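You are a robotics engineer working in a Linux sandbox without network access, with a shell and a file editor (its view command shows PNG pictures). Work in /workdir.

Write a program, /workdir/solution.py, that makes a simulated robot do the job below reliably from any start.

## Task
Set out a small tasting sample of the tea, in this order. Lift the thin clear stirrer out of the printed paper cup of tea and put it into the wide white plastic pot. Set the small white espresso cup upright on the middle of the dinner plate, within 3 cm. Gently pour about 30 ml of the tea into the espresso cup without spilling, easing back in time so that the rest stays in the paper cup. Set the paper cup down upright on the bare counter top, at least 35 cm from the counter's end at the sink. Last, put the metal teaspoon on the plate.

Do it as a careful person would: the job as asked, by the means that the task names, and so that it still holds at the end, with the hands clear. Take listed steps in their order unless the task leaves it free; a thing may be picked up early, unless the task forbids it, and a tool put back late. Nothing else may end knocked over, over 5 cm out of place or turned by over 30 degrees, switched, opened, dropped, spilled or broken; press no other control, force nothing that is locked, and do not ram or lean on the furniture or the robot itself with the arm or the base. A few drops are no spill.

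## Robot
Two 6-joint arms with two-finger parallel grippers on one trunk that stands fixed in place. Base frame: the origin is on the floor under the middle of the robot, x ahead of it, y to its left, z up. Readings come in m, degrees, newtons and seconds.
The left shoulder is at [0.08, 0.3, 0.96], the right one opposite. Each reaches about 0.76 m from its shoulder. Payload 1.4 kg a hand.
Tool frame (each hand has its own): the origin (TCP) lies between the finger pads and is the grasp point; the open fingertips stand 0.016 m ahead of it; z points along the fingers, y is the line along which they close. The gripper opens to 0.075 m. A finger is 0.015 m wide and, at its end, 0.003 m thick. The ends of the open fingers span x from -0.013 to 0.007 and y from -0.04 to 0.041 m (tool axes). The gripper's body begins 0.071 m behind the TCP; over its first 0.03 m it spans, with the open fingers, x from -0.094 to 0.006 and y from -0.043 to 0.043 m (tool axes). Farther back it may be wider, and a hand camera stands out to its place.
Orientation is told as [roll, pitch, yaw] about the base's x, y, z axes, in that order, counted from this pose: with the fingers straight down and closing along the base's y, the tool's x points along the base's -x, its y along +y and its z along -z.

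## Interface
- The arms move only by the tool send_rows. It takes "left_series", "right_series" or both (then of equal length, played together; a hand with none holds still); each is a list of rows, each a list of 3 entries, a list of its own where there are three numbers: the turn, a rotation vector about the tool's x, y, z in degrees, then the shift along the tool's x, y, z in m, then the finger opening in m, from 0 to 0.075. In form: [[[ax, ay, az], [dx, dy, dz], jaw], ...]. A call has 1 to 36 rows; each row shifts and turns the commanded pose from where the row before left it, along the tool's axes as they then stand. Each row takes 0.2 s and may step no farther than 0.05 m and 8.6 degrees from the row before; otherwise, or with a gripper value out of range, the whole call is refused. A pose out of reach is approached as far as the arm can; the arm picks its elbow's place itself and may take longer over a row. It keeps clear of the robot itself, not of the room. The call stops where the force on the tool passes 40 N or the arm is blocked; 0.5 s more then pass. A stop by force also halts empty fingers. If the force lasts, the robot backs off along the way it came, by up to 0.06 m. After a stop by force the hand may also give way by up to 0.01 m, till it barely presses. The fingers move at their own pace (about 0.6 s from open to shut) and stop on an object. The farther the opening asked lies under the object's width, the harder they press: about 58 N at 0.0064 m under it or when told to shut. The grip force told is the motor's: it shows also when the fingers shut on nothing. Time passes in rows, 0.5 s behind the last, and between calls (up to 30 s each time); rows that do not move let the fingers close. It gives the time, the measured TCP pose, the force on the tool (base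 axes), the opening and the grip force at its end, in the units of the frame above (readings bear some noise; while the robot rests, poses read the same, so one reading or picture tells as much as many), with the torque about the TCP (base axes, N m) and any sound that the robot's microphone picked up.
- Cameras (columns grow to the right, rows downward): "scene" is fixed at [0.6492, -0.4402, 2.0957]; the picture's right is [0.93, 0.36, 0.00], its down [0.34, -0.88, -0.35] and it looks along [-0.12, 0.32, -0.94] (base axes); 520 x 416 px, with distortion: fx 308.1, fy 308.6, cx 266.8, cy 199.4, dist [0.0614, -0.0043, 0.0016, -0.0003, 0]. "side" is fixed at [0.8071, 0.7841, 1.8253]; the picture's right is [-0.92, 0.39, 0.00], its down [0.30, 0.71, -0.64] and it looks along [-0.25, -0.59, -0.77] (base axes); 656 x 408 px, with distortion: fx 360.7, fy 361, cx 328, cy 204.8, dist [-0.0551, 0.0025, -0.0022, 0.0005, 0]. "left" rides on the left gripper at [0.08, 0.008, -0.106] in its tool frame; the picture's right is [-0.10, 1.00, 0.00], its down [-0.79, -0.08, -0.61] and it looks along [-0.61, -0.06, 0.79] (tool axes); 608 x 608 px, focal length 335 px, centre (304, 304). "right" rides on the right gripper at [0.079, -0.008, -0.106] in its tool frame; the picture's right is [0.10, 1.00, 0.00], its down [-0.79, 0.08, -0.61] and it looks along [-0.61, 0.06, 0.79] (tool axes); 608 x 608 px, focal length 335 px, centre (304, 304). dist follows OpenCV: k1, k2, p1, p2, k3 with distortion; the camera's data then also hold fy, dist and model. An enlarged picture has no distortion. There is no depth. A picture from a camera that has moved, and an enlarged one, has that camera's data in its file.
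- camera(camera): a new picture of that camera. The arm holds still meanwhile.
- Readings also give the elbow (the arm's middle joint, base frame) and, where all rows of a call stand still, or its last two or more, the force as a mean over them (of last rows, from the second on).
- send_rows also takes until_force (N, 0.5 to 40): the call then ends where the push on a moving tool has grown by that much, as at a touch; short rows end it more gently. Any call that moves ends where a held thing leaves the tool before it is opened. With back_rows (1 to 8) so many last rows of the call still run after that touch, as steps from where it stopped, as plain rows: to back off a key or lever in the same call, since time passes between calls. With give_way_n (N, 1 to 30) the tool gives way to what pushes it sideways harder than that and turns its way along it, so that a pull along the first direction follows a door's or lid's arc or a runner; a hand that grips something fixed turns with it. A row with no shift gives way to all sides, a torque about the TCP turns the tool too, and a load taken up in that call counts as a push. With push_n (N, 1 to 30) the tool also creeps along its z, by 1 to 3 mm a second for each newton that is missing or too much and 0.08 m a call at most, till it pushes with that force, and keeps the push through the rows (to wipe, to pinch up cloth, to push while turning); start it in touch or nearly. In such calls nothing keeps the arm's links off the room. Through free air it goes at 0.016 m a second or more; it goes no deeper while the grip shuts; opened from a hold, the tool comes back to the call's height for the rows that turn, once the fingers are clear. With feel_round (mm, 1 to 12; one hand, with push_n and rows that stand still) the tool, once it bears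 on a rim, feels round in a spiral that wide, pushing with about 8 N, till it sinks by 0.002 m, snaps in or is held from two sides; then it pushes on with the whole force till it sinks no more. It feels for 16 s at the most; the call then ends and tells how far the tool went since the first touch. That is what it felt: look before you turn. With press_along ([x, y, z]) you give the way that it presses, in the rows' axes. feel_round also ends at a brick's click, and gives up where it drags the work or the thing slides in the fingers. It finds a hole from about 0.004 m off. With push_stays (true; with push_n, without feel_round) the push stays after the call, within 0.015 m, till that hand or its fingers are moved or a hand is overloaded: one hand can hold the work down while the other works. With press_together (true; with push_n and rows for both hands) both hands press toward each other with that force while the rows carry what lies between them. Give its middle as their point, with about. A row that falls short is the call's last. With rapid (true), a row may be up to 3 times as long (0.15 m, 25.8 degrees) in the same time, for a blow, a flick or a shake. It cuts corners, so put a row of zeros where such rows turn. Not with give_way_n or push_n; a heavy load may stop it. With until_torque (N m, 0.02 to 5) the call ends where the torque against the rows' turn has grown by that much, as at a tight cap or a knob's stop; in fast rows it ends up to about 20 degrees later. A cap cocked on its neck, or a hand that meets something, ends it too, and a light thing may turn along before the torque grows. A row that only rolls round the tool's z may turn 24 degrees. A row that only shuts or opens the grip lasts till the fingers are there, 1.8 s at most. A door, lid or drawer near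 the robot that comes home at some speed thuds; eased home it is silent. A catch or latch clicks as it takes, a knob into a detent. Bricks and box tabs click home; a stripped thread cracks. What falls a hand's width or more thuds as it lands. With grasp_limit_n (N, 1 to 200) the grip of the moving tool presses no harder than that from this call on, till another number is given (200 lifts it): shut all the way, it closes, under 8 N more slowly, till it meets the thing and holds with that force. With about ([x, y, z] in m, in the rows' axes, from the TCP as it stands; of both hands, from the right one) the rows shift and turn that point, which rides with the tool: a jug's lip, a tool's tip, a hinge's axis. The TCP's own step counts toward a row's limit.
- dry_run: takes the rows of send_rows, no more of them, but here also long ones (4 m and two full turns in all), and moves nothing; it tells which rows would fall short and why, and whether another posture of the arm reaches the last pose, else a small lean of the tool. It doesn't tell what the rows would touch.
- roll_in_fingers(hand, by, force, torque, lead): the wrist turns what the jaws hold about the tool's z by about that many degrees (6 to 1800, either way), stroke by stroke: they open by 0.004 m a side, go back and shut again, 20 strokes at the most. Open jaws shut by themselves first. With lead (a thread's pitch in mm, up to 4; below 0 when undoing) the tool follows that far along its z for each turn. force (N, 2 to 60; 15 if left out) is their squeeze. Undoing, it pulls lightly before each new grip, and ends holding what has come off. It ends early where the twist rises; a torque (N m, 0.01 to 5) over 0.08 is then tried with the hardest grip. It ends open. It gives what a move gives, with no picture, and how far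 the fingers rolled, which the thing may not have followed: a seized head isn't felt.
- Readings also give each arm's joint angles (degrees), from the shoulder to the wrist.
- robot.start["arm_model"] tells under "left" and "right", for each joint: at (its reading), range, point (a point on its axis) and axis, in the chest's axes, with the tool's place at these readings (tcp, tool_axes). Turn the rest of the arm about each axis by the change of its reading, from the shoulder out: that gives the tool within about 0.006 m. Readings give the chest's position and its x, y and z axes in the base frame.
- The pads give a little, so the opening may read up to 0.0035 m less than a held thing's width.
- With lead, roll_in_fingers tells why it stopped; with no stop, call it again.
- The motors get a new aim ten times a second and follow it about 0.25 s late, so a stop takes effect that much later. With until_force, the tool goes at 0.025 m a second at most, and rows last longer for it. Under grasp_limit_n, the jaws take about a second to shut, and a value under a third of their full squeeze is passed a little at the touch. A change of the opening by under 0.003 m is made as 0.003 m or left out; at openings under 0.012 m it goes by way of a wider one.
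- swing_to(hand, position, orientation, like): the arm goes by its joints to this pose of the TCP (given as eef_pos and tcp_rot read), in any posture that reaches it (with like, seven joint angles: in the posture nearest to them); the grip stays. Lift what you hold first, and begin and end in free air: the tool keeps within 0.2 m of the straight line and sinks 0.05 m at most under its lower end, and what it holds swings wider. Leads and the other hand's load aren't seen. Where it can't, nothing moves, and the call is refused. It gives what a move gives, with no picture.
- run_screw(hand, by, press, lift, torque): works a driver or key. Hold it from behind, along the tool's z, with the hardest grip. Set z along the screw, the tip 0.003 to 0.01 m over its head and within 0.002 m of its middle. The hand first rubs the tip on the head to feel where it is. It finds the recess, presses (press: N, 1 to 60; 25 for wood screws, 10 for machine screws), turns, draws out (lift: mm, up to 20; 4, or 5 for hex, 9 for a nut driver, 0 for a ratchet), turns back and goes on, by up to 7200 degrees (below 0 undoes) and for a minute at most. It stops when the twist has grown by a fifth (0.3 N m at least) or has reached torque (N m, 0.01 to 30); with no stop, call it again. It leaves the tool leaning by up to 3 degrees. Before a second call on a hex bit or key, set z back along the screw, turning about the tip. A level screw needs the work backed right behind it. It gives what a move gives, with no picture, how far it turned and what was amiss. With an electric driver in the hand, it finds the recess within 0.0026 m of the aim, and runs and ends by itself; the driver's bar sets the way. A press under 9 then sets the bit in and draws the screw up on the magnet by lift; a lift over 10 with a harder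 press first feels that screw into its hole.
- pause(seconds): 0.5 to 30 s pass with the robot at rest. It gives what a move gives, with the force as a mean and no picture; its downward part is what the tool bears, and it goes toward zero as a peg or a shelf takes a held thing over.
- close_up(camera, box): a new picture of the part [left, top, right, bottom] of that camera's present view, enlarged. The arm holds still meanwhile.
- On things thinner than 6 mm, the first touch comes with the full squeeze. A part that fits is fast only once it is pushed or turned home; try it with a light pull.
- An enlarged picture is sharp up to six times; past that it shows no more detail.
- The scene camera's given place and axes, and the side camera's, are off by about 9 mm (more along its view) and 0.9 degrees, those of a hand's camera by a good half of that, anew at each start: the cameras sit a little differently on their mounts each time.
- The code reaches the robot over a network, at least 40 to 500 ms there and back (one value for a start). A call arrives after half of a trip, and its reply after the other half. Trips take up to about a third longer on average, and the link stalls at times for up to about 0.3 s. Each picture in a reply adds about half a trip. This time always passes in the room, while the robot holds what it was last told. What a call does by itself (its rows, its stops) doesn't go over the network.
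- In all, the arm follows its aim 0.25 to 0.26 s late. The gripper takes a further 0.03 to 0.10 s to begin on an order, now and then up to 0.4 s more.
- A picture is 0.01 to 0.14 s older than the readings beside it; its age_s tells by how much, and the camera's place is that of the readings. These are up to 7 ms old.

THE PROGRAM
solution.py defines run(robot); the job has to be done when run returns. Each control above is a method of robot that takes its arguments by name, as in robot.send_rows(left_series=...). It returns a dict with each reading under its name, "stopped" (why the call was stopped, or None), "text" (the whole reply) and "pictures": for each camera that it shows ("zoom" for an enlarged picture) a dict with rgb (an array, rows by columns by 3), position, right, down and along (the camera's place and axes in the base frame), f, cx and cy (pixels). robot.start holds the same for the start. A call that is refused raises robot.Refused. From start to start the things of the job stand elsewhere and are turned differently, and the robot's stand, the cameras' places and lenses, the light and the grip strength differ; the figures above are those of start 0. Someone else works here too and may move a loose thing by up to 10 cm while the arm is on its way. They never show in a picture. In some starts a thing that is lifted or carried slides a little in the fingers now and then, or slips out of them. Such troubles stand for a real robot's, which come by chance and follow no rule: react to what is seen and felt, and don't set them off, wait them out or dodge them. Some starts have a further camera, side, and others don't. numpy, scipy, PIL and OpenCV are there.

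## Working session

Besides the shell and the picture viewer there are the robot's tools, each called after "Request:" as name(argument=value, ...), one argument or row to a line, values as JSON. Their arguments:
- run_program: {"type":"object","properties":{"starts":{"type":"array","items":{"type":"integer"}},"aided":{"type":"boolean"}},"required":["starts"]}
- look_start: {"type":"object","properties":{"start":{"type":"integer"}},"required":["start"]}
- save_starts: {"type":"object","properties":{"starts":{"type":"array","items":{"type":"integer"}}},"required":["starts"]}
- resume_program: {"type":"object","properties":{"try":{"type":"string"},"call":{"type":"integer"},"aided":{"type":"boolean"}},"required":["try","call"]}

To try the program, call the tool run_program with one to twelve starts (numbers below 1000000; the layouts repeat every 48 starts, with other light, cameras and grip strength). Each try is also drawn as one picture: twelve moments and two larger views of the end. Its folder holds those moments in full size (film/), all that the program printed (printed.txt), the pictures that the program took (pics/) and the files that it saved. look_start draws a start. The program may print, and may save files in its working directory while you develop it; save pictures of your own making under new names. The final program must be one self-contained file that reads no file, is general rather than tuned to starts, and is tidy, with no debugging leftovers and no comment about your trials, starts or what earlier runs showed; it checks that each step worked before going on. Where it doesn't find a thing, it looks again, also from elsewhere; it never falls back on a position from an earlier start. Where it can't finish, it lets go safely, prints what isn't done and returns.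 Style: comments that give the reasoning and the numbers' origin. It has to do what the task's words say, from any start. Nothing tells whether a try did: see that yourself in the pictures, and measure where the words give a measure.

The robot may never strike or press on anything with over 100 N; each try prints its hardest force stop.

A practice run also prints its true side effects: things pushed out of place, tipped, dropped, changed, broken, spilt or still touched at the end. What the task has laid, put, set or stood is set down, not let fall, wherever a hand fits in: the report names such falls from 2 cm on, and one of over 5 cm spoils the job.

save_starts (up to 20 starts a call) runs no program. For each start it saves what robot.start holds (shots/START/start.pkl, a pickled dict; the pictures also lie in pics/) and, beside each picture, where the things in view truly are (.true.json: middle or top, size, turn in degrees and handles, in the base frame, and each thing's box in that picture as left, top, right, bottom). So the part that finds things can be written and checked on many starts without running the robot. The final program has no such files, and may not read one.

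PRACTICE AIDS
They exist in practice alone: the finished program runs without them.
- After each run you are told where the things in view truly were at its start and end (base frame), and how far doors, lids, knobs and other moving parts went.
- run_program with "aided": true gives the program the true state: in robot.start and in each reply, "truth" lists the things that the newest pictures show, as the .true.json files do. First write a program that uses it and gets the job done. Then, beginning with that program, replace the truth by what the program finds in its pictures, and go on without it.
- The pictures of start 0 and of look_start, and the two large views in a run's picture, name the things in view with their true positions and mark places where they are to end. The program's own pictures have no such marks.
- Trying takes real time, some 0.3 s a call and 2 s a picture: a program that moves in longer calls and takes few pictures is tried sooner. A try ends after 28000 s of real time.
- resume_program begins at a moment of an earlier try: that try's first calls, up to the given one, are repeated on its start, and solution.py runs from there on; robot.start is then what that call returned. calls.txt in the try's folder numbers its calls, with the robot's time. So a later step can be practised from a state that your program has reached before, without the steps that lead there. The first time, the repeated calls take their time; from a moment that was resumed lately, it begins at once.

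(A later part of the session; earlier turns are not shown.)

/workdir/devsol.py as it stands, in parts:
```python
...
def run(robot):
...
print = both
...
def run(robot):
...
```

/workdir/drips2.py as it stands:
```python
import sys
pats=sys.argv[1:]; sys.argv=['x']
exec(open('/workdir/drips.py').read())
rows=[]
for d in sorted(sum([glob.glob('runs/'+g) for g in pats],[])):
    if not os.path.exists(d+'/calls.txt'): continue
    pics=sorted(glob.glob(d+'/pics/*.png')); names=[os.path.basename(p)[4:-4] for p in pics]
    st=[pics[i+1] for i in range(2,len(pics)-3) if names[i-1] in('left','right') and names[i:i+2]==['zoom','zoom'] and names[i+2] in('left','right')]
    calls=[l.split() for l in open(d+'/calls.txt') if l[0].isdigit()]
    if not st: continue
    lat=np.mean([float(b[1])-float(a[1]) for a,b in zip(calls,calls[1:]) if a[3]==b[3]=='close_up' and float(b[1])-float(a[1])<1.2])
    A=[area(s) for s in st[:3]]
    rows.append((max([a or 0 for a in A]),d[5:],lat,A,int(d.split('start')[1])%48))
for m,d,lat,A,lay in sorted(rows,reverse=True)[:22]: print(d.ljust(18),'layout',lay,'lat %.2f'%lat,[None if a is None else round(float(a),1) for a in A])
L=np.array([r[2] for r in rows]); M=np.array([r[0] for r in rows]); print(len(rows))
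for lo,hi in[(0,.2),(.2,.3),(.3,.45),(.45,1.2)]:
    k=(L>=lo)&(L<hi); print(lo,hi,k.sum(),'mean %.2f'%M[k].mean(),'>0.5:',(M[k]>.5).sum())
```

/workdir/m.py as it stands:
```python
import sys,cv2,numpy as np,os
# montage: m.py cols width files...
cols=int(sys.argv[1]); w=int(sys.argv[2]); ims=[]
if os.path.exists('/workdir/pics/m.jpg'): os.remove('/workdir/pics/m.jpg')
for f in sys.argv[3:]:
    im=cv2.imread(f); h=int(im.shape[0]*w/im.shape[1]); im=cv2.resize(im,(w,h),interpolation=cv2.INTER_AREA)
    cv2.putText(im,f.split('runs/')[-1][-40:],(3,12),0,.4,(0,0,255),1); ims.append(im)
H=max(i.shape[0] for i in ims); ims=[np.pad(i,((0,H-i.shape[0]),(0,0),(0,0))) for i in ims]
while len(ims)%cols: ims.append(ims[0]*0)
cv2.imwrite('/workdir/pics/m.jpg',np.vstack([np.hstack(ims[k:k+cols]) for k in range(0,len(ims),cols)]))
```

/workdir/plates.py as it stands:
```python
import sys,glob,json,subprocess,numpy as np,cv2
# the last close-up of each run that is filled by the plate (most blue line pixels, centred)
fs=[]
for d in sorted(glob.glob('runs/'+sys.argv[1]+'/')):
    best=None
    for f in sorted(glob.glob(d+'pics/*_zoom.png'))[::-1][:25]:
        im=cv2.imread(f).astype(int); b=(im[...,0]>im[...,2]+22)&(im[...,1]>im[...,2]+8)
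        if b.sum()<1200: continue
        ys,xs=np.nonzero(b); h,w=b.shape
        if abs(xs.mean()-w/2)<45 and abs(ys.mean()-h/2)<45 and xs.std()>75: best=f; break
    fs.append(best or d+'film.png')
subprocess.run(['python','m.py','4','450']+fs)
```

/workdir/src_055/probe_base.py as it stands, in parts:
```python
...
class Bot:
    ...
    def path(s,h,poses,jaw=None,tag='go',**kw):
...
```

Request:
run_program(
  starts=[314815,894151,288069,373504,439068,181761,528762,963670,105090,815291,175829,557131],
)

```text
start 314815: the program ran to its end; ended at 303 s after 175 calls; force stops 0; side effects: none; picture: runs/069_start314815/film.png
truly, at the start (base frame, m): drink stirrer middle [0.559, -0.405, 0.907], turned -92.0 degrees; deli pot middle [0.68, -0.481, 0.881], turned -98.0 degrees; espresso cup middle [0.349, -0.267, 0.878], turned -104.0 degrees; dinner plate middle [0.658, -0.109, 0.862], turned 76.0 degrees; paper cup middle [0.55, -0.398, 0.894], turned -90.0 degrees; cooled counter top top [0.71, 0.65, 0.85], turned -90.0 degrees; teaspoon middle [0.407, -0.473, 0.857], turned -118.0 degrees; ham pack middle [0.43, 0.25, 0.855], turned -90.0 degrees; mince portion middle [0.66, 0.37, 0.889], turned 56.0 degrees; cooled counter defrost button middle [0.322, -0.441, 0.678], slid to -0.0 (shut 0.0, open 0.004); cooled counter standby button middle [0.322, -0.441, 0.663], slid to -0.0 (shut 0.0, open 0.004); mince portion middle [0.66, 0.47, 0.889], turned 67.0 degrees; prep board middle [0.71, 0.47, 0.859], turned -88.0 degrees; mince portion middle [0.66, 0.57, 0.889], turned -174.0 degrees; mince portion middle [0.76, 0.47, 0.889], turned -101.0 degrees; deep steel pan middle [0.592, -0.818, 0.94], turned -1.0 degrees
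truly, at the end (base frame, m): drink stirrer middle [0.686, -0.469, 0.891], turned 162.0 degrees; deli pot middle [0.68, -0.481, 0.881], turned -99.0 degrees; espresso cup middle [0.653, -0.115, 0.883], turned -143.0 degrees; dinner plate middle [0.658, -0.109, 0.862], turned 76.0 degrees; paper cup middle [0.48, 0.054, 0.894], turned -35.0 degrees; cooled counter top top [0.71, 0.65, 0.85], turned -90.0 degrees; teaspoon middle [0.625, -0.055, 0.873], turned 35.0 degrees
truly, parts that move: cooled counter defrost button slides from 0 (shut) to 4 (open) mm: -0 at the start, -0 to -0 on the way, -0 at the end; cooled counter standby button slides from 0 (shut) to 4 (open) mm: -0 at the start, -0 to -0 on the way, -0 at the end; burger press ram slides from 0 (shut) to 97 (open) mm: -0 at the start, -0 to -0 on the way, -0 at the end; burger press lever turns from 0 (shut) to 92 (open) degrees: -0 at the start, -0 to -0 on the way, -0 at the end; condenser panel turns from 0 (shut) to 95 (open) degrees: 0 at the start, 0 to 0 on the way, 0 at the end
All done; the sample reads 29 ml.

start 894151: the program ran to its end; ended at 281 s after 202 calls; force stops 0; side effects: none; picture: runs/069_start894151/film.png
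truly, at the start (base frame, m): drink stirrer middle [0.559, -0.405, 0.907], turned -92.0 degrees; deli pot middle [0.637, -0.561, 0.881], turned 175.0 degrees; espresso cup middle [0.429, -0.218, 0.878], turned -169.0 degrees; dinner plate middle [0.637, -0.156, 0.862], turned 0.0 degrees; paper cup middle [0.55, -0.398, 0.894], turned -90.0 degrees; cooled counter top top [0.71, 0.65, 0.85], turned -90.0 degrees; teaspoon middle [0.368, -0.428, 0.857], turned 7.0 degrees; ham pack middle [0.43, 0.25, 0.855], turned -90.0 degrees; mince portion middle [0.66, 0.37, 0.889], turned 56.0 degrees; cooled counter defrost button middle [0.322, -0.441, 0.678], slid to -0.0 (shut 0.0, open 0.004); cooled counter standby button middle [0.322, -0.441, 0.663], slid to -0.0 (shut 0.0, open 0.004); mince portion middle [0.66, 0.47, 0.889], turned 67.0 degrees; prep board middle [0.71, 0.47, 0.859], turned -88.0 degrees; mince portion middle [0.66, 0.57, 0.889], turned -174.0 degrees; mince portion middle [0.76, 0.47, 0.889], turned -101.0 degrees; deep steel pan middle [0.592, -0.818, 0.94], turned -1.0 degrees
truly, at the end (base frame, m): drink stirrer middle [0.65, -0.555, 0.891], turned -50.0 degrees; deli pot middle [0.637, -0.561, 0.881], turned 175.0 degrees; espresso cup middle [0.628, -0.156, 0.883], turned -169.0 degrees; dinner plate middle [0.637, -0.156, 0.862], turned 0.0 degrees; paper cup middle [0.537, 0.038, 0.894], turned -53.0 degrees; cooled counter top top [0.71, 0.65, 0.85], turned -90.0 degrees; teaspoon middle [0.658, -0.222, 0.874], turned 6.0 degrees
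truly, parts that move: cooled counter defrost button slides from 0 (shut) to 4 (open) mm: -0 at the start, -0 to -0 on the way, -0 at the end; cooled counter standby button slides from 0 (shut) to 4 (open) mm: -0 at the start, -0 to -0 on the way, -0 at the end; burger press ram slides from 0 (shut) to 97 (open) mm: -0 at the start, -0 to -0 on the way, -0 at the end; burger press lever turns from 0 (shut) to 92 (open) degrees: -0 at the start, -0 to -0 on the way, -0 at the end; condenser panel turns from 0 (shut) to 95 (open) degrees: 0 at the start, 0 to 0 on the way, 0 at the end
While trying to set the espresso cup on the plate: the espresso cup is no longer where it was.
All done; the sample reads 30 ml.

start 288069: the program ran to its end; ended at 405 s after 211 calls; force stops 0; side effects: none; picture: runs/069_start288069/film.png
truly, at the start (base frame, m): deli pot middle [0.721, -0.426, 0.881], turned -48.0 degrees; espresso cup middle [0.456, -0.123, 0.878], turned 89.0 degrees; dinner plate middle [0.729, -0.143, 0.862], turned -71.0 degrees; paper cup middle [0.55, -0.398, 0.894], turned -90.0 degrees; cooled counter top top [0.71, 0.65, 0.85], turned -90.0 degrees; teaspoon middle [0.364, -0.528, 0.857], turned 152.0 degrees; ham pack middle [0.43, 0.25, 0.855], turned -90.0 degrees; cooled counter defrost button middle [0.322, -0.441, 0.678], slid to -0.0 (shut 0.0, open 0.004); mince portion middle [0.66, 0.37, 0.889], turned 56.0 degrees; cooled counter standby button middle [0.322, -0.441, 0.663], slid to -0.0 (shut 0.0, open 0.004); mince portion middle [0.66, 0.47, 0.889], turned 67.0 degrees; prep board middle [0.71, 0.47, 0.859], turned -88.0 degrees; mince portion middle [0.66, 0.57, 0.889], turned -174.0 degrees; mince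 portion middle [0.76, 0.47, 0.889], turned -101.0 degrees; deep steel pan middle [0.592, -0.818, 0.94], turned -1.0 degrees
truly, at the end (base frame, m): deli pot middle [0.721, -0.426, 0.881], turned -48.0 degrees; espresso cup middle [0.723, -0.14, 0.883], turned 46.0 degrees; dinner plate middle [0.729, -0.143, 0.862], turned -71.0 degrees; paper cup middle [0.544, -0.011, 0.894], turned -48.0 degrees; cooled counter top top [0.71, 0.65, 0.85], turned -90.0 degrees; teaspoon middle [0.69, -0.087, 0.874], turned -151.0 degrees
truly, parts that move: cooled counter defrost button slides from 0 (shut) to 4 (open) mm: -0 at the start, -0 to -0 on the way, -0 at the end; cooled counter standby button slides from 0 (shut) to 4 (open) mm: -0 at the start, -0 to -0 on the way, -0 at the end; burger press ram slides from 0 (shut) to 97 (open) mm: -0 at the start, -0 to -0 on the way, -0 at the end; burger press lever turns from 0 (shut) to 92 (open) degrees: -0 at the start, -0 to -0 on the way, -0 at the end
While trying to put the teaspoon on the plate: the teaspoon has slipped out of the fingers.
All done; the sample reads 29 ml.

start 373504: the program ran to its end; ended at 267 s after 182 calls; force stops 0; side effects: none; picture: runs/069_start373504/film.png
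truly, at the start (base frame, m): drink stirrer middle [0.559, -0.605, 0.907], turned -92.0 degrees; deli pot middle [0.663, -0.683, 0.881], turned 168.0 degrees; espresso cup middle [0.377, -0.465, 0.878], turned 83.0 degrees; dinner plate middle [0.709, -0.314, 0.862], turned 8.0 degrees; paper cup middle [0.55, -0.598, 0.894], turned -90.0 degrees; cooled counter top top [0.71, 0.45, 0.85], turned -90.0 degrees; teaspoon middle [0.393, -0.622, 0.857], turned 83.0 degrees; cooled counter defrost button middle [0.322, -0.641, 0.678], slid to -0.0 (shut 0.0, open 0.004); cooled counter standby button middle [0.322, -0.641, 0.663], slid to -0.0 (shut 0.0, open 0.004); ham pack middle [0.43, 0.05, 0.855], turned -90.0 degrees; mince portion middle [0.66, 0.27, 0.889], turned 67.0 degrees; mince portion middle [0.66, 0.37, 0.889], turned -174.0 degrees; mince portion middle [0.66, 0.17, 0.889], turned 56.0 degrees; prep board middle [0.71, 0.27, 0.859], turned -88.0 degrees; mince portion middle [0.76, 0.27, 0.889], turned -101.0 degrees; mince portion middle [0.76, 0.37, 0.889], turned 175.0 degrees
truly, at the end (base frame, m): drink stirrer middle [0.667, -0.67, 0.892], turned -160.0 degrees; deli pot middle [0.663, -0.683, 0.881], turned 168.0 degrees; espresso cup middle [0.702, -0.309, 0.883], turned 157.0 degrees; dinner plate middle [0.709, -0.314, 0.862], turned 8.0 degrees; paper cup middle [0.579, -0.142, 0.894], turned -29.0 degrees; cooled counter top top [0.71, 0.45, 0.85], turned -90.0 degrees; teaspoon middle [0.705, -0.38, 0.869], turned 153.0 degrees; cooled counter defrost button middle [0.322, -0.641, 0.678], slid to -0.0 (shut 0.0, open 0.004); cooled counter standby button middle [0.322, -0.641, 0.663], slid to -0.0 (shut 0.0, open 0.004)
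truly, parts that move: cooled counter defrost button slides from 0 (shut) to 4 (open) mm: -0 at the start, -0 to -0 on the way, -0 at the end; cooled counter standby button slides from 0 (shut) to 4 (open) mm: -0 at the start, -0 to -0 on the way, -0 at the end; burger press ram slides from 0 (shut) to 97 (open) mm: -0 at the start, -0 to -0 on the way, -0 at the end; burger press lever turns from 0 (shut) to 92 (open) degrees: -0 at the start, -0 to -0 on the way, -0 at the end; condenser panel turns from 0 (shut) to 95 (open) degrees: 0 at the start, 0 to 0 on the way, 0 at the end
All done; the sample reads 30 ml.

start 439068: the program ran to its end; ended at 279 s after 190 calls; force stops 0; side effects: none; picture: runs/069_start439068/film.png
truly, at the start (base frame, m): deli pot middle [0.711, -0.426, 0.881], turned -29.0 degrees; espresso cup middle [0.426, -0.224, 0.878], turned -60.0 degrees; dinner plate middle [0.652, -0.159, 0.862], turned 93.0 degrees; paper cup middle [0.55, -0.398, 0.894], turned -90.0 degrees; cooled counter top top [0.71, 0.65, 0.85], turned -90.0 degrees; teaspoon middle [0.376, -0.497, 0.857], turned -75.0 degrees; ham pack middle [0.43, 0.25, 0.855], turned -90.0 degrees; mince portion middle [0.66, 0.37, 0.889], turned 56.0 degrees; cooled counter defrost button middle [0.322, -0.441, 0.678], slid to -0.0 (shut 0.0, open 0.004); cooled counter standby button middle [0.322, -0.441, 0.663], slid to -0.0 (shut 0.0, open 0.004); mince portion middle [0.66, 0.47, 0.889], turned 67.0 degrees; prep board middle [0.71, 0.47, 0.859], turned -88.0 degrees; mince portion middle [0.66, 0.57, 0.889], turned -174.0 degrees; mince portion middle [0.76, 0.47, 0.889], turned -101.0 degrees; deep steel pan middle [0.592, -0.818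, 0.94], turned -1.0 degrees
truly, at the end (base frame, m): drink stirrer middle [0.71, -0.439, 0.89], turned 171.0 degrees; deli pot middle [0.711, -0.426, 0.881], turned -29.0 degrees; espresso cup middle [0.665, -0.161, 0.883], turned -21.0 degrees; dinner plate middle [0.652, -0.159, 0.862], turned 93.0 degrees; paper cup middle [0.512, 0.023, 0.894], turned -41.0 degrees; cooled counter top top [0.71, 0.65, 0.85], turned -90.0 degrees; teaspoon middle [0.65, -0.191, 0.863], turned -11.0 degrees
truly, parts that move: cooled counter defrost button slides from 0 (shut) to 4 (open) mm: -0 at the start, -0 to -0 on the way, -0 at the end; cooled counter standby button slides from 0 (shut) to 4 (open) mm: -0 at the start, -0 to -0 on the way, -0 at the end; burger press ram slides from 0 (shut) to 97 (open) mm: -0 at the start, -0 to -0 on the way, -0 at the end; burger press lever turns from 0 (shut) to 92 (open) degrees: -0 at the start, -0 to -0 on the way, -0 at the end
All done; the sample reads 30 ml.

start 181761: the program ran to its end; ended at 320 s after 177 calls; force stops 0; side effects: none; picture: runs/069_start181761/film.png
truly, at the start (base frame, m): drink stirrer middle [0.559, -0.455, 0.907], turned -92.0 degrees; deli pot middle [0.655, -0.438, 0.881], turned 7.0 degrees; espresso cup middle [0.357, -0.23, 0.878], turned -27.0 degrees; dinner plate middle [0.708, -0.198, 0.862], turned 66.0 degrees; paper cup middle [0.55, -0.448, 0.894], turned -90.0 degrees; cooled counter top top [0.71, 0.6, 0.85], turned -90.0 degrees; teaspoon middle [0.363, -0.55, 0.857], turned -76.0 degrees; ham pack middle [0.43, 0.2, 0.855], turned -90.0 degrees; mince portion middle [0.66, 0.32, 0.889], turned 56.0 degrees; cooled counter defrost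 button middle [0.322, -0.491, 0.678], slid to -0.0 (shut 0.0, open 0.004); cooled counter standby button middle [0.322, -0.491, 0.663], slid to -0.0 (shut 0.0, open 0.004); mince portion middle [0.66, 0.42, 0.889], turned 67.0 degrees; prep board middle [0.71, 0.42, 0.859], turned -88.0 degrees; mince portion middle [0.66, 0.52, 0.889], turned -174.0 degrees; mince portion middle [0.76, 0.42, 0.889], turned -101.0 degrees; mince portion middle [0.76, 0.52, 0.889], turned 175.0 degrees
truly, at the end (base frame, m): drink stirrer middle [0.656, -0.451, 0.891], turned -179.0 degrees; deli pot middle [0.655, -0.438, 0.881], turned 7.0 degrees; espresso cup middle [0.718, -0.201, 0.883], turned -17.0 degrees; dinner plate middle [0.708, -0.198, 0.862], turned 66.0 degrees; paper cup middle [0.527, -0.062, 0.894], turned -49.0 degrees; cooled counter top top [0.71, 0.6, 0.85], turned -90.0 degrees; teaspoon middle [0.703, -0.26, 0.873], turned -12.0 degrees
truly, parts that move: cooled counter defrost button slides from 0 (shut) to 4 (open) mm: -0 at the start, -0 to -0 on the way, -0 at the end; cooled counter standby button slides from 0 (shut) to 4 (open) mm: -0 at the start, -0 to -0 on the way, -0 at the end; burger press ram slides from 0 (shut) to 97 (open) mm: -0 at the start, -0 to -0 on the way, -0 at the end; burger press lever turns from 0 (shut) to 92 (open) degrees: -0 at the start, -0 to -0 on the way, -0 at the end; condenser panel turns from 0 (shut) to 95 (open) degrees: 0 at the start, 0 to 0 on the way, 0 at the end
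All done; the sample reads 30 ml.

start 528762: the program ran to its end; ended at 337 s after 182 calls; force stops 0; side effects: none; picture: runs/069_start528762/film.png
truly, at the start (base frame, m): drink stirrer middle [0.559, -0.505, 0.907], turned -92.0 degrees; deli pot middle [0.713, -0.569, 0.881], turned -172.0 degrees; espresso cup middle [0.364, -0.272, 0.878], turned -55.0 degrees; dinner plate middle [0.702, -0.225, 0.862], turned 95.0 degrees; paper cup middle [0.55, -0.498, 0.894], turned -90.0 degrees; cooled counter top top [0.71, 0.55, 0.85], turned -90.0 degrees; teaspoon middle [0.567, -0.612, 0.857], turned 35.0 degrees; ham pack middle [0.43, 0.15, 0.855], turned -90.0 degrees; cooled counter defrost button middle [0.322, -0.541, 0.678], slid to -0.0 (shut 0.0, open 0.004); cooled counter standby button middle [0.322, -0.541, 0.663], slid to -0.0 (shut 0.0, open 0.004); mince portion middle [0.66, 0.27, 0.889], turned 56.0 degrees; mince portion middle [0.66, 0.37, 0.889], turned 67.0 degrees; mince portion middle [0.66, 0.47, 0.889], turned -174.0 degrees; prep board middle [0.71, 0.37, 0.859], turned -88.0 degrees; mince portion middle [0.76, 0.37, 0.889], turned -101.0 degrees; mince portion middle [0.76, 0.47, 0.889], turned 175.0 degrees
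truly, at the end (base frame, m): drink stirrer middle [0.714, -0.555, 0.891], turned -20.0 degrees; deli pot middle [0.713, -0.569, 0.881], turned -172.0 degrees; espresso cup middle [0.712, -0.227, 0.883], turned -13.0 degrees; dinner plate middle [0.702, -0.225, 0.862], turned 95.0 degrees; paper cup middle [0.536, -0.076, 0.894], turned -47.0 degrees; cooled counter top top [0.71, 0.55, 0.85], turned -90.0 degrees; teaspoon middle [0.688, -0.157, 0.871], turned 42.0 degrees
truly, parts that move: cooled counter defrost button slides from 0 (shut) to 4 (open) mm: -0 at the start, -0 to -0 on the way, -0 at the end; cooled counter standby button slides from 0 (shut) to 4 (open) mm: -0 at the start, -0 to -0 on the way, -0 at the end; burger press ram slides from 0 (shut) to 97 (open) mm: -0 at the start, -0 to -0 on the way, -0 at the end; burger press lever turns from 0 (shut) to 92 (open) degrees: -0 at the start, -0 to -0 on the way, -0 at the end
All done; the sample reads 30 ml.

start 963670: the program ran to its end; ended at 266 s after 179 calls; force stops 0; side effects: none; picture: runs/069_start963670/film.png
truly, at the start (base frame, m): deli pot middle [0.657, -0.658, 0.881], turned -95.0 degrees; espresso cup middle [0.406, -0.259, 0.878], turned -6.0 degrees; dinner plate middle [0.702, -0.286, 0.862], turned 9.0 degrees; paper cup middle [0.55, -0.498, 0.894], turned -90.0 degrees; cooled counter top top [0.71, 0.55, 0.85], turned -90.0 degrees; teaspoon middle [0.384, -0.572, 0.857], turned -6.0 degrees; ham pack middle [0.43, 0.15, 0.855], turned -90.0 degrees; cooled counter defrost button middle [0.322, -0.541, 0.678], slid to -0.0 (shut 0.0, open 0.004); mince portion middle [0.66, 0.27, 0.889], turned 56.0 degrees; cooled counter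 standby button middle [0.322, -0.541, 0.663], slid to -0.0 (shut 0.0, open 0.004); mince portion middle [0.66, 0.37, 0.889], turned 67.0 degrees; mince portion middle [0.66, 0.47, 0.889], turned -174.0 degrees; prep board middle [0.71, 0.37, 0.859], turned -88.0 degrees; mince portion middle [0.76, 0.37, 0.889], turned -101.0 degrees; mince portion middle [0.76, 0.47, 0.889], turned 175.0 degrees
truly, at the end (base frame, m): deli pot middle [0.657, -0.658, 0.881], turned -94.0 degrees; espresso cup middle [0.714, -0.29, 0.883], turned -20.0 degrees; dinner plate middle [0.702, -0.286, 0.862], turned 9.0 degrees; paper cup middle [0.568, -0.116, 0.894], turned -46.0 degrees; cooled counter top top [0.71, 0.55, 0.85], turned -90.0 degrees; teaspoon middle [0.69, -0.22, 0.874], turned 16.0 degrees
truly, parts that move: cooled counter defrost button slides from 0 (shut) to 4 (open) mm: -0 at the start, -0 to -0 on the way, -0 at the end; cooled counter standby button slides from 0 (shut) to 4 (open) mm: -0 at the start, -0 to -0 on the way, -0 at the end; burger press ram slides from 0 (shut) to 97 (open) mm: -0 at the start, -0 to -0 on the way, -0 at the end; burger press lever turns from 0 (shut) to 92 (open) degrees: -0 at the start, -0 to -0 on the way, -0 at the end; condenser panel turns from 0 (shut) to 95 (open) degrees: 0 at the start, 0 to 0 on the way, 0 at the end
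All done; the sample reads 29 ml.

start 105090: the program ran to its end; ended at 911 s after 760 calls; force stops 0; side effects: cup tipped; picture: runs/069_start105090/film.png
truly, at the start (base frame, m): drink stirrer middle [0.559, -0.405, 0.907], turned -92.0 degrees; deli pot middle [0.709, -0.494, 0.881], turned -69.0 degrees; espresso cup middle [0.447, -0.266, 0.878], turned -107.0 degrees; dinner plate middle [0.64, -0.21, 0.862], turned 173.0 degrees; paper cup middle [0.55, -0.398, 0.894], turned -90.0 degrees; cooled counter top top [0.71, 0.65, 0.85], turned -90.0 degrees; teaspoon middle [0.421, -0.534, 0.857], turned 103.0 degrees; ham pack middle [0.43, 0.25, 0.855], turned -90.0 degrees; mince portion middle [0.66, 0.37, 0.889], turned 56.0 degrees; cooled counter defrost button middle [0.322, -0.441, 0.678], slid to -0.0 (shut 0.0, open 0.004); cooled counter standby button middle [0.322, -0.441, 0.663], slid to -0.0 (shut 0.0, open 0.004); mince portion middle [0.66, 0.47, 0.889], turned 67.0 degrees; prep board middle [0.71, 0.47, 0.859], turned -88.0 degrees; mince portion middle [0.66, 0.57, 0.889], turned -174.0 degrees; mince portion middle [0.76, 0.47, 0.889], turned -101.0 degrees; deep steel pan middle [0.592, -0.818, 0.94], turned -1.0 degrees
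truly, at the end (base frame, m): drink stirrer middle [0.713, -0.481, 0.89], turned -17.0 degrees; deli pot middle [0.709, -0.494, 0.881], turned -69.0 degrees; espresso cup middle [0.627, -0.236, 0.885], turned -129.0 degrees; dinner plate middle [0.641, -0.21, 0.862], turned 173.0 degrees; paper cup middle [0.55, -0.398, 0.894], turned -90.0 degrees; cooled counter top top [0.71, 0.65, 0.85], turned -90.0 degrees; teaspoon middle [0.421, -0.534, 0.857], turned 103.0 degrees
truly, parts that move: cooled counter defrost button slides from 0 (shut) to 4 (open) mm: -0 at the start, -0 to -0 on the way, -0 at the end; cooled counter standby button slides from 0 (shut) to 4 (open) mm: -0 at the start, -0 to -0 on the way, -0 at the end; burger press ram slides from 0 (shut) to 97 (open) mm: -0 at the start, -0 to -0 on the way, -0 at the end; burger press lever turns from 0 (shut) to 92 (open) degrees: -0 at the start, -0 to -0 on the way, -0 at the end
While trying to set the espresso cup on the plate: the espresso cup has slipped out of the fingers.
While trying to set the espresso cup on the plate: the espresso cup is nowhere to be seen.
While trying to set the espresso cup on the plate: the espresso cup is nowhere to be seen.
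While trying to set the espresso cup on the plate: the espresso cup is nowhere to be seen.
While trying to set the espresso cup on the plate: the espresso cup is nowhere to be seen.
While trying to set the espresso cup on the plate: the espresso cup is nowhere to be seen.
While trying to set the espresso cup on the plate: the espresso cup is nowhere to be seen.
While trying to set the espresso cup on the plate: the espresso cup is nowhere to be seen.
Giving up: eight attempts to set the espresso cup on the plate have failed.
Not done: set the espresso cup on the plate.
Not done: pour the sample.
Not done: set the paper cup down.
Not done: put the teaspoon on the plate.

start 815291: the program ran to its end; ended at 262 s after 179 calls; force stops 0; side effects: none; picture: runs/069_start815291/film.png
truly, at the start (base frame, m): drink stirrer middle [0.559, -0.405, 0.907], turned -92.0 degrees; deli pot middle [0.663, -0.391, 0.881], turned 121.0 degrees; espresso cup middle [0.36, -0.268, 0.878], turned -8.0 degrees; dinner plate middle [0.587, -0.172, 0.862], turned 91.0 degrees; paper cup middle [0.55, -0.398, 0.894], turned -90.0 degrees; cooled counter top top [0.71, 0.65, 0.85], turned -90.0 degrees; teaspoon middle [0.382, -0.548, 0.857], turned 147.0 degrees; ham pack middle [0.43, 0.25, 0.855], turned -90.0 degrees; mince portion middle [0.66, 0.37, 0.889], turned 56.0 degrees; cooled counter defrost button middle [0.322, -0.441, 0.678], slid to -0.0 (shut 0.0, open 0.004); cooled counter standby button middle [0.322, -0.441, 0.663], slid to -0.0 (shut 0.0, open 0.004); mince portion middle [0.66, 0.47, 0.889], turned 67.0 degrees; prep board middle [0.71, 0.47, 0.859], turned -88.0 degrees; mince portion middle [0.66, 0.57, 0.889], turned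 -174.0 degrees; mince portion middle [0.76, 0.47, 0.889], turned -101.0 degrees; deep steel pan middle [0.592, -0.818, 0.94], turned -1.0 degrees
truly, at the end (base frame, m): drink stirrer middle [0.662, -0.404, 0.89], turned 178.0 degrees; deli pot middle [0.663, -0.391, 0.881], turned 121.0 degrees; espresso cup middle [0.6, -0.173, 0.883], turned -1.0 degrees; dinner plate middle [0.587, -0.172, 0.862], turned 91.0 degrees; paper cup middle [0.536, 0.038, 0.894], turned -48.0 degrees; cooled counter top top [0.71, 0.65, 0.85], turned -90.0 degrees; teaspoon middle [0.565, -0.107, 0.874], turned -158.0 degrees
truly, parts that move: cooled counter defrost button slides from 0 (shut) to 4 (open) mm: -0 at the start, -0 to -0 on the way, -0 at the end; cooled counter standby button slides from 0 (shut) to 4 (open) mm: -0 at the start, -0 to -0 on the way, -0 at the end; burger press ram slides from 0 (shut) to 97 (open) mm: -0 at the start, -0 to -0 on the way, -0 at the end; burger press lever turns from 0 (shut) to 92 (open) degrees: -0 at the start, -0 to -0 on the way, -0 at the end
All done; the sample reads 28 ml.

start 175829: the program ran to its end; ended at 273 s after 181 calls; force stops 0; side effects: none; picture: runs/069_start175829/film.png
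truly, at the start (base frame, m): drink stirrer middle [0.559, -0.455, 0.907], turned -92.0 degrees; deli pot middle [0.718, -0.57, 0.881], turned 91.0 degrees; espresso cup middle [0.415, -0.265, 0.878], turned 23.0 degrees; dinner plate middle [0.666, -0.152, 0.862], turned 6.0 degrees; paper cup middle [0.55, -0.448, 0.894], turned -90.0 degrees; cooled counter top top [0.71, 0.6, 0.85], turned -90.0 degrees; teaspoon middle [0.377, -0.579, 0.857], turned 113.0 degrees; ham pack middle [0.43, 0.2, 0.855], turned -90.0 degrees; mince portion middle [0.66, 0.32, 0.889], turned 56.0 degrees; cooled counter standby button middle [0.322, -0.491, 0.663], slid to -0.0 (shut 0.0, open 0.004); mince portion middle [0.66, 0.42, 0.889], turned 67.0 degrees; prep board middle [0.71, 0.42, 0.859], turned -88.0 degrees; mince portion middle [0.66, 0.52, 0.889], turned -174.0 degrees; mince portion middle [0.76, 0.42, 0.889], turned -101.0 degrees; mince portion middle [0.76, 0.52, 0.889], turned 175.0 degrees
truly, at the end (base frame, m): drink stirrer middle [0.719, -0.557, 0.893], turned -108.0 degrees; deli pot middle [0.718, -0.57, 0.881], turned 91.0 degrees; espresso cup middle [0.686, -0.144, 0.883], turned 26.0 degrees; dinner plate middle [0.666, -0.152, 0.862], turned 6.0 degrees; paper cup middle [0.5, -0.009, 0.894], turned -40.0 degrees; cooled counter top top [0.71, 0.6, 0.85], turned -90.0 degrees; teaspoon middle [0.67, -0.205, 0.867], turned 170.0 degrees
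truly, parts that move: cooled counter standby button slides from 0 (shut) to 4 (open) mm: -0 at the start, -0 to -0 on the way, -0 at the end; burger press ram slides from 0 (shut) to 97 (open) mm: -0 at the start, -0 to -0 on the way, -0 at the end; burger press lever turns from 0 (shut) to 92 (open) degrees: -0 at the start, -0 to -0 on the way, -0 at the end
All done; the sample reads 30 ml.

start 557131: the program ran to its end; ended at 296 s after 192 calls; force stops 0; side effects: none; picture: runs/069_start557131/film.png
truly, at the start (base frame, m): drink stirrer middle [0.559, -0.405, 0.907], turned -92.0 degrees; deli pot middle [0.685, -0.509, 0.881], turned 123.0 degrees; espresso cup middle [0.336, -0.163, 0.878], turned 95.0 degrees; dinner plate middle [0.678, -0.148, 0.862], turned -29.0 degrees; paper cup middle [0.55, -0.398, 0.894], turned -90.0 degrees; cooled counter top top [0.71, 0.65, 0.85], turned -90.0 degrees; teaspoon middle [0.496, -0.533, 0.857], turned -121.0 degrees; ham pack middle [0.43, 0.25, 0.855], turned -90.0 degrees; mince portion middle [0.66, 0.37, 0.889], turned 56.0 degrees; cooled counter defrost button middle [0.322, -0.441, 0.678], slid to -0.0 (shut 0.0, open 0.004); cooled counter standby button middle [0.322, -0.441, 0.663], slid to -0.0 (shut 0.0, open 0.004); mince portion middle [0.66, 0.47, 0.889], turned 67.0 degrees; prep board middle [0.71, 0.47, 0.859], turned -88.0 degrees; mince portion middle [0.66, 0.57, 0.889], turned -174.0 degrees; mince portion middle [0.76, 0.47, 0.889], turned -101.0 degrees; deep steel pan middle [0.592, -0.818, 0.94], turned -1.0 degrees
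truly, at the end (base frame, m): drink stirrer middle [0.682, -0.521, 0.892], turned -92.0 degrees; deli pot middle [0.685, -0.509, 0.881], turned 123.0 degrees; espresso cup middle [0.687, -0.141, 0.883], turned 47.0 degrees; dinner plate middle [0.678, -0.148, 0.862], turned -29.0 degrees; paper cup middle [0.487, -0.024, 0.894], turned -41.0 degrees; cooled counter top top [0.71, 0.65, 0.85], turned -90.0 degrees; teaspoon middle [0.654, -0.105, 0.868], turned -121.0 degrees
truly, parts that move: cooled counter defrost button slides from 0 (shut) to 4 (open) mm: -0 at the start, -0 to -0 on the way, -0 at the end; cooled counter standby button slides from 0 (shut) to 4 (open) mm: -0 at the start, -0 to -0 on the way, -0 at the end; burger press ram slides from 0 (shut) to 97 (open) mm: -0 at the start, -0 to -0 on the way, -0 at the end; burger press lever turns from 0 (shut) to 92 (open) degrees: -0 at the start, -0 to -0 on the way, -0 at the end
All done; the sample reads 28 ml.
```

```bash
cd /workdir && cmp final_060.py solution.py && echo same; timeout 100 python drips2.py '069_*' | head -14; timeout 100 python plates.py '069_*'; ls -d runs/069_*; sed -n 1,75p runs/069_start105090/calls.txt | cut -c1-110 | tail -45
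```

```text
same
069_start557131    layout 43 lat 0.33 [1.5, 1.3]
069_start963670    layout 22 lat 0.24 [1.1, 1.0]
069_start314815    layout 31 lat 0.43 [0.0, 0.8]
069_start528762    layout 42 lat 0.58 [0.6, 0.6]
069_start181761    layout 33 lat 0.56 [0.1, 0.0]
069_start894151    layout 7 lat 0.18 [0.0, 0.0]
069_start815291    layout 11 lat 0.18 [0.0, 0.0]
069_start439068    layout 12 lat 0.29 [0.0, 0.0]
069_start373504    layout 16 lat 0.17 [0.0, 0.0]
069_start288069    layout 21 lat 0.78 [0.0, 0.0]
069_start175829    layout 5 lat 0.23 [0.0, 0.0]
069_start105090    layout 18 lat 0.19 [0.0, 0.0, None]
12
0 0.2 4 mean 0.00 >0.5: 0
runs/069_start105090
runs/069_start175829
runs/069_start181761
runs/069_start288069
runs/069_start314815
runs/069_start373504
runs/069_start439068
runs/069_start528762
runs/069_start557131
runs/069_start815291
runs/069_start894151
runs/069_start963670
31 15.2 s close_up
32 20.4 s close_up
33 20.8 s close_up
34 21.8 s close_up
35 22.8 s close_up
36 23.6 s camera
37 28.5 s send_rows
38 28.6 s camera
39 32.3 s send_rows
40 32.4 s camera
41 34.6 s send_rows
42 34.7 s camera
43 36.1 s send_rows
44 38.1 s send_rows
45 38.2 s camera
46 39.8 s send_rows
47 41.0 s send_rows
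48 45.8 s send_rows
49 48.6 s send_rows
50 52.3 s send_rows
51 52.4 s camera
52 55.2 s send_rows
53 56.5 s send_rows
54 58.7 s send_rows
55 59.9 s send_rows
56 60.9 s send_rows
57 62.9 s send_rows
58 64.1 s send_rows
59 68.3 s send_rows
60 68.4 s close_up
61 68.6 s close_up
62 68.8 s close_up
63 69.0 s close_up
64 69.3 s close_up
65 69.6 s camera
66 78.8 s send_rows
67 78.9 s camera
68 81.2 s send_rows
69 81.3 s camera
70 82.7 s send_rows
71 84.7 s send_rows
72 84.8 s camera
73 86.3 s send_rows
74 88.3 s send_rows
75 90.0 s send_rows
```

View /workdir/runs/069_start105090/film.png

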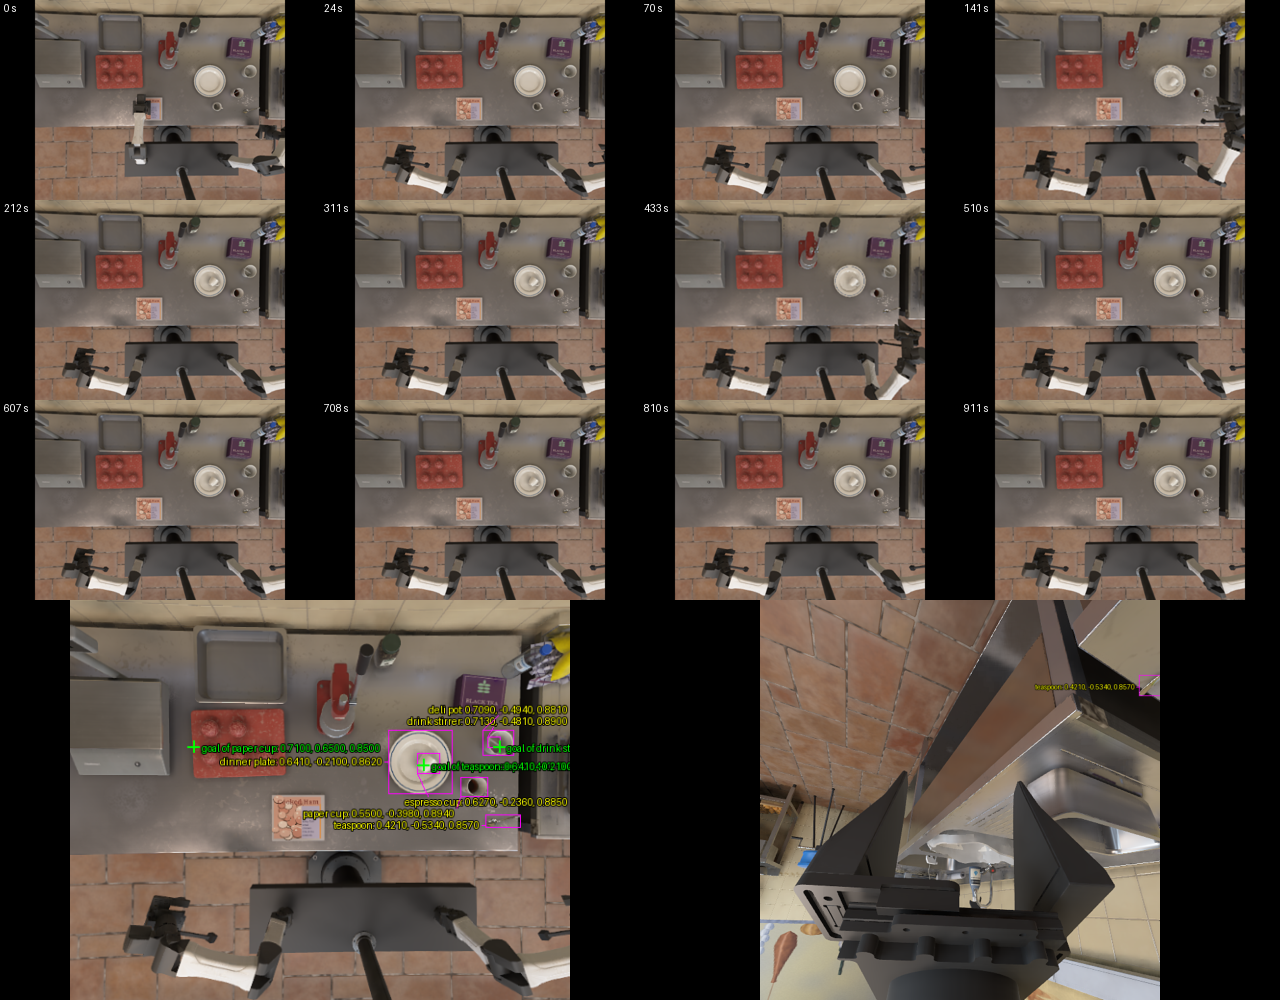

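View /workdir/pics/m.jpg

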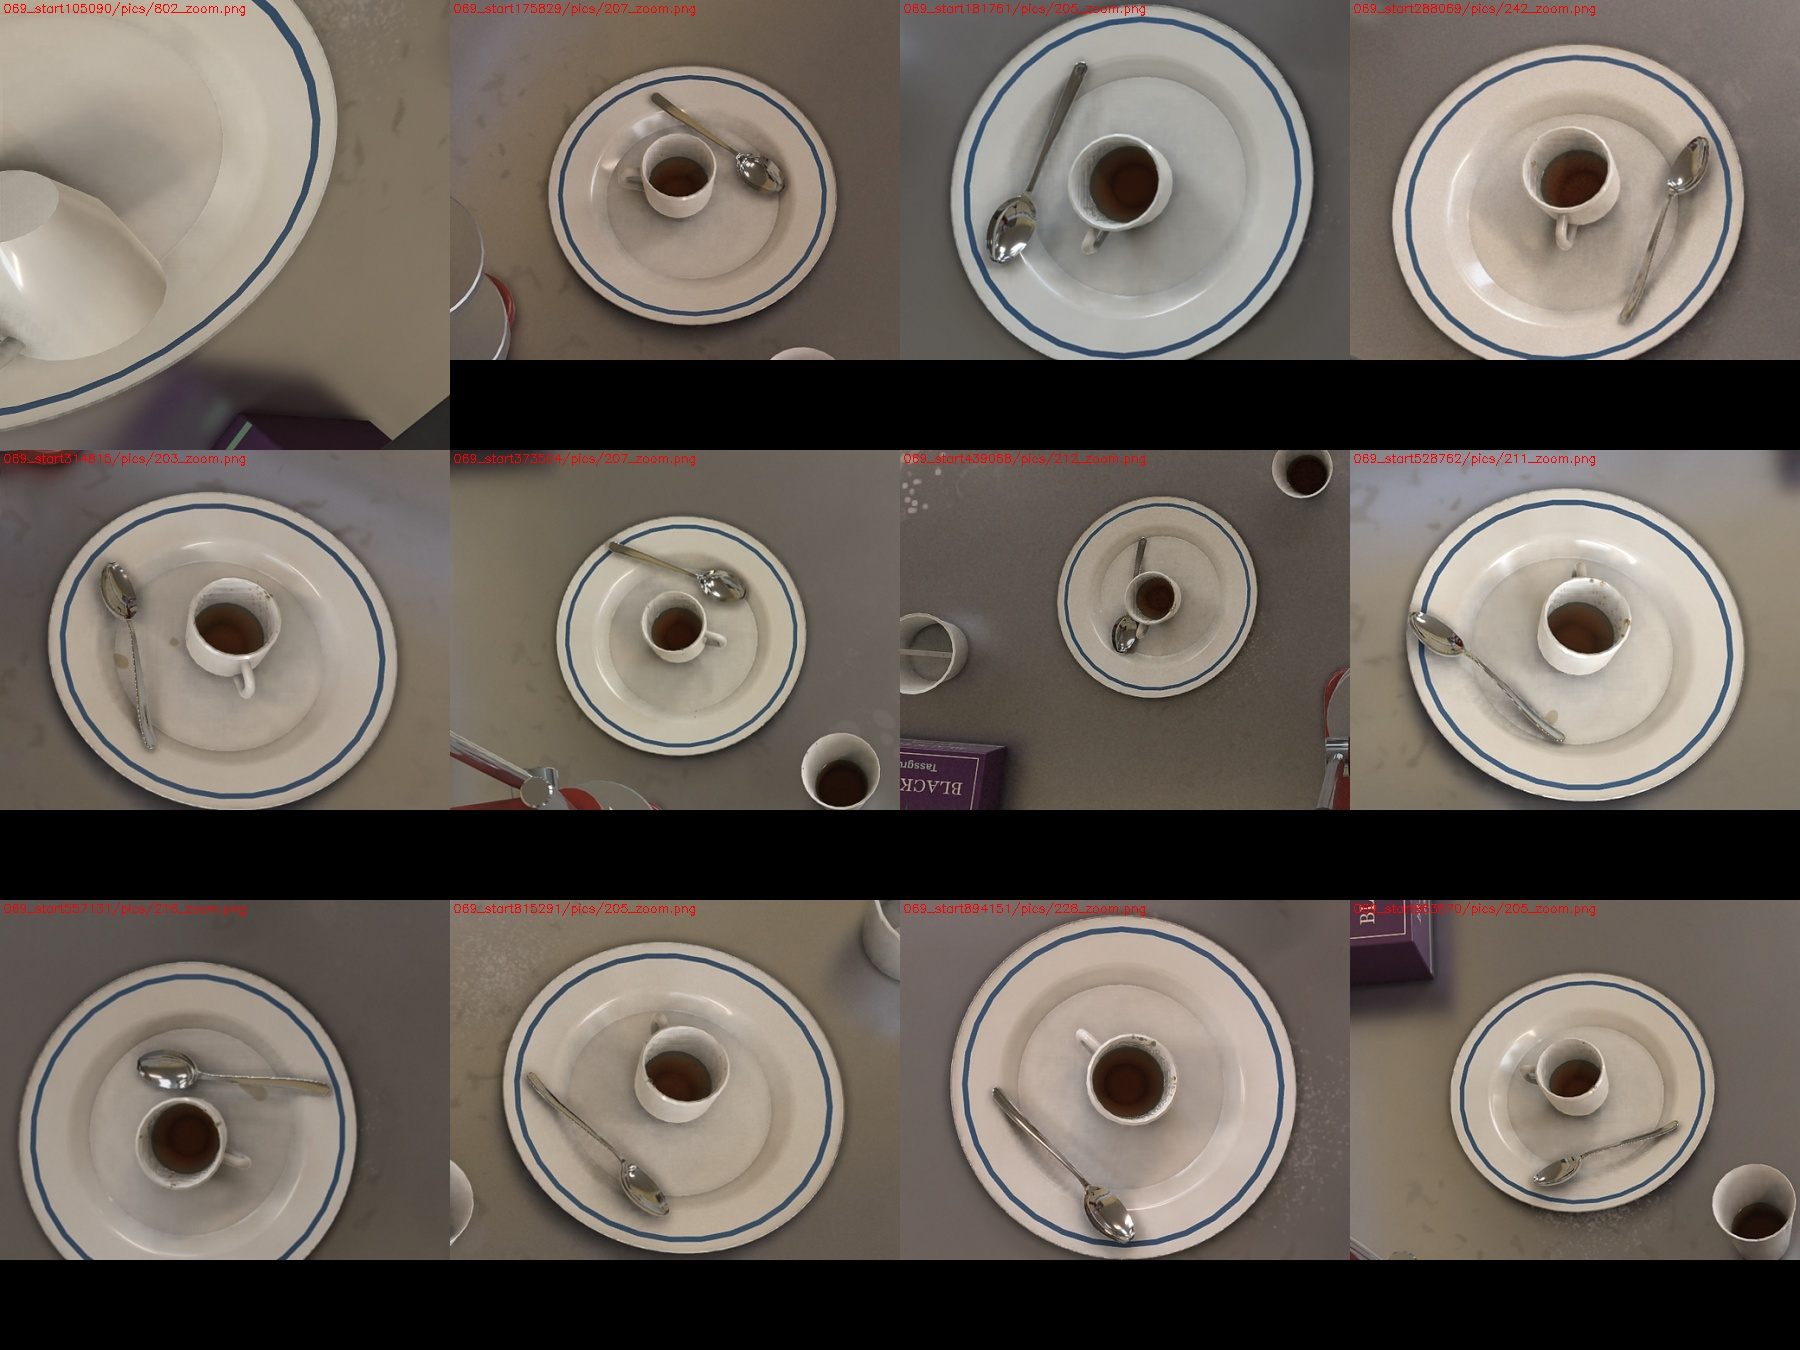

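```bash
cd /workdir && sed -n 76,96p runs/069_start105090/calls.txt | cut -c1-80; ls runs/069_start105090/pics/*.png | sed 's/.*\///' | sed -n 50,66p | tr '\n' ' '; echo; for s in 288069 963670; do ls runs/069_start$s/pics/*.png | sed 's/.*\///' | tail -32 | tr '\n' ' '; echo; done
python - <<'E'
import glob,subprocess,os
def pics(s): return sorted(glob.glob(f'runs/069_start{s}/pics/*.png'))
a=[p for p in pics(105090) if p.endswith(('_right.png','_left.png'))]
print([os.path.basename(p) for p in a[:22]])
fs=a[8:16]
for s in (288069,963670):
    z=[p for p in pics(s) if p.endswith('_zoom.png')]
    fs+=z[-4:]
subprocess.run(['python','m.py','4','400']+fs)
E
```

```text
76 90.1 s camera
77 94.4 s send_rows
78 94.5 s camera
79 97.8 s send_rows
80 97.9 s camera
81 102.2 s send_rows
82 103.2 s send_rows
83 104.8 s send_rows
84 109.4 s send_rows
85 109.5 s close_up
86 109.7 s close_up
87 109.9 s close_up
88 110.0 s close_up
89 110.2 s close_up
90 110.6 s camera
91 110.9 s close_up
92 111.1 s close_up
93 111.2 s close_up
94 111.4 s close_up
95 111.6 s close_up
96 111.8 s close_up
083_right.png 088_right.png 090_right.png 093_right.png 100_zoom.png 101_zoom.png 102_zoom.png 103_zoom.png 104_zoom.png 105_scene.png 106_zoom.png 107_zoom.png 108_zoom.png 109_zoom.png 110_zoom.png 111_zoom.png 112_zoom.png 
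176_zoom.png 177_zoom.png 178_zoom.png 179_zoom.png 180_scene.png 182_right.png 184_right.png 198_zoom.png 199_zoom.png 200_zoom.png 201_zoom.png 202_zoom.png 203_zoom.png 204_zoom.png 205_zoom.png 206_zoom.png 207_zoom.png 208_zoom.png 209_zoom.png 210_zoom.png 211_zoom.png 212_scene.png 214_right.png 216_right.png 226_right.png 228_right.png 239_zoom.png 240_zoom.png 241_zoom.png 242_zoom.png 243_zoom.png 244_scene.png 
117_right.png 120_right.png 125_right.png 127_right.png 130_right.png 137_zoom.png 138_zoom.png 141_left.png 142_zoom.png 146_right.png 148_right.png 155_zoom.png 156_zoom.png 159_left.png 160_zoom.png 164_right.png 173_zoom.png 174_zoom.png 175_zoom.png 176_zoom.png 177_zoom.png 178_scene.png 180_right.png 182_right.png 190_right.png 192_right.png 202_zoom.png 203_zoom.png 204_zoom.png 205_zoom.png 206_zoom.png 207_scene.png 
['000_left.png', '000_right.png', '040_right.png', '043_right.png', '045_right.png', '049_right.png', '057_right.png', '077_right.png', '079_right.png', '083_right.png', '088_right.png', '090_right.png', '093_right.png', '129_left.png', '133_right.png', '139_right.png', '148_left.png', '153_right.png', '161_right.png', '170_left.png', '175_right.png', '182_right.png']
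```

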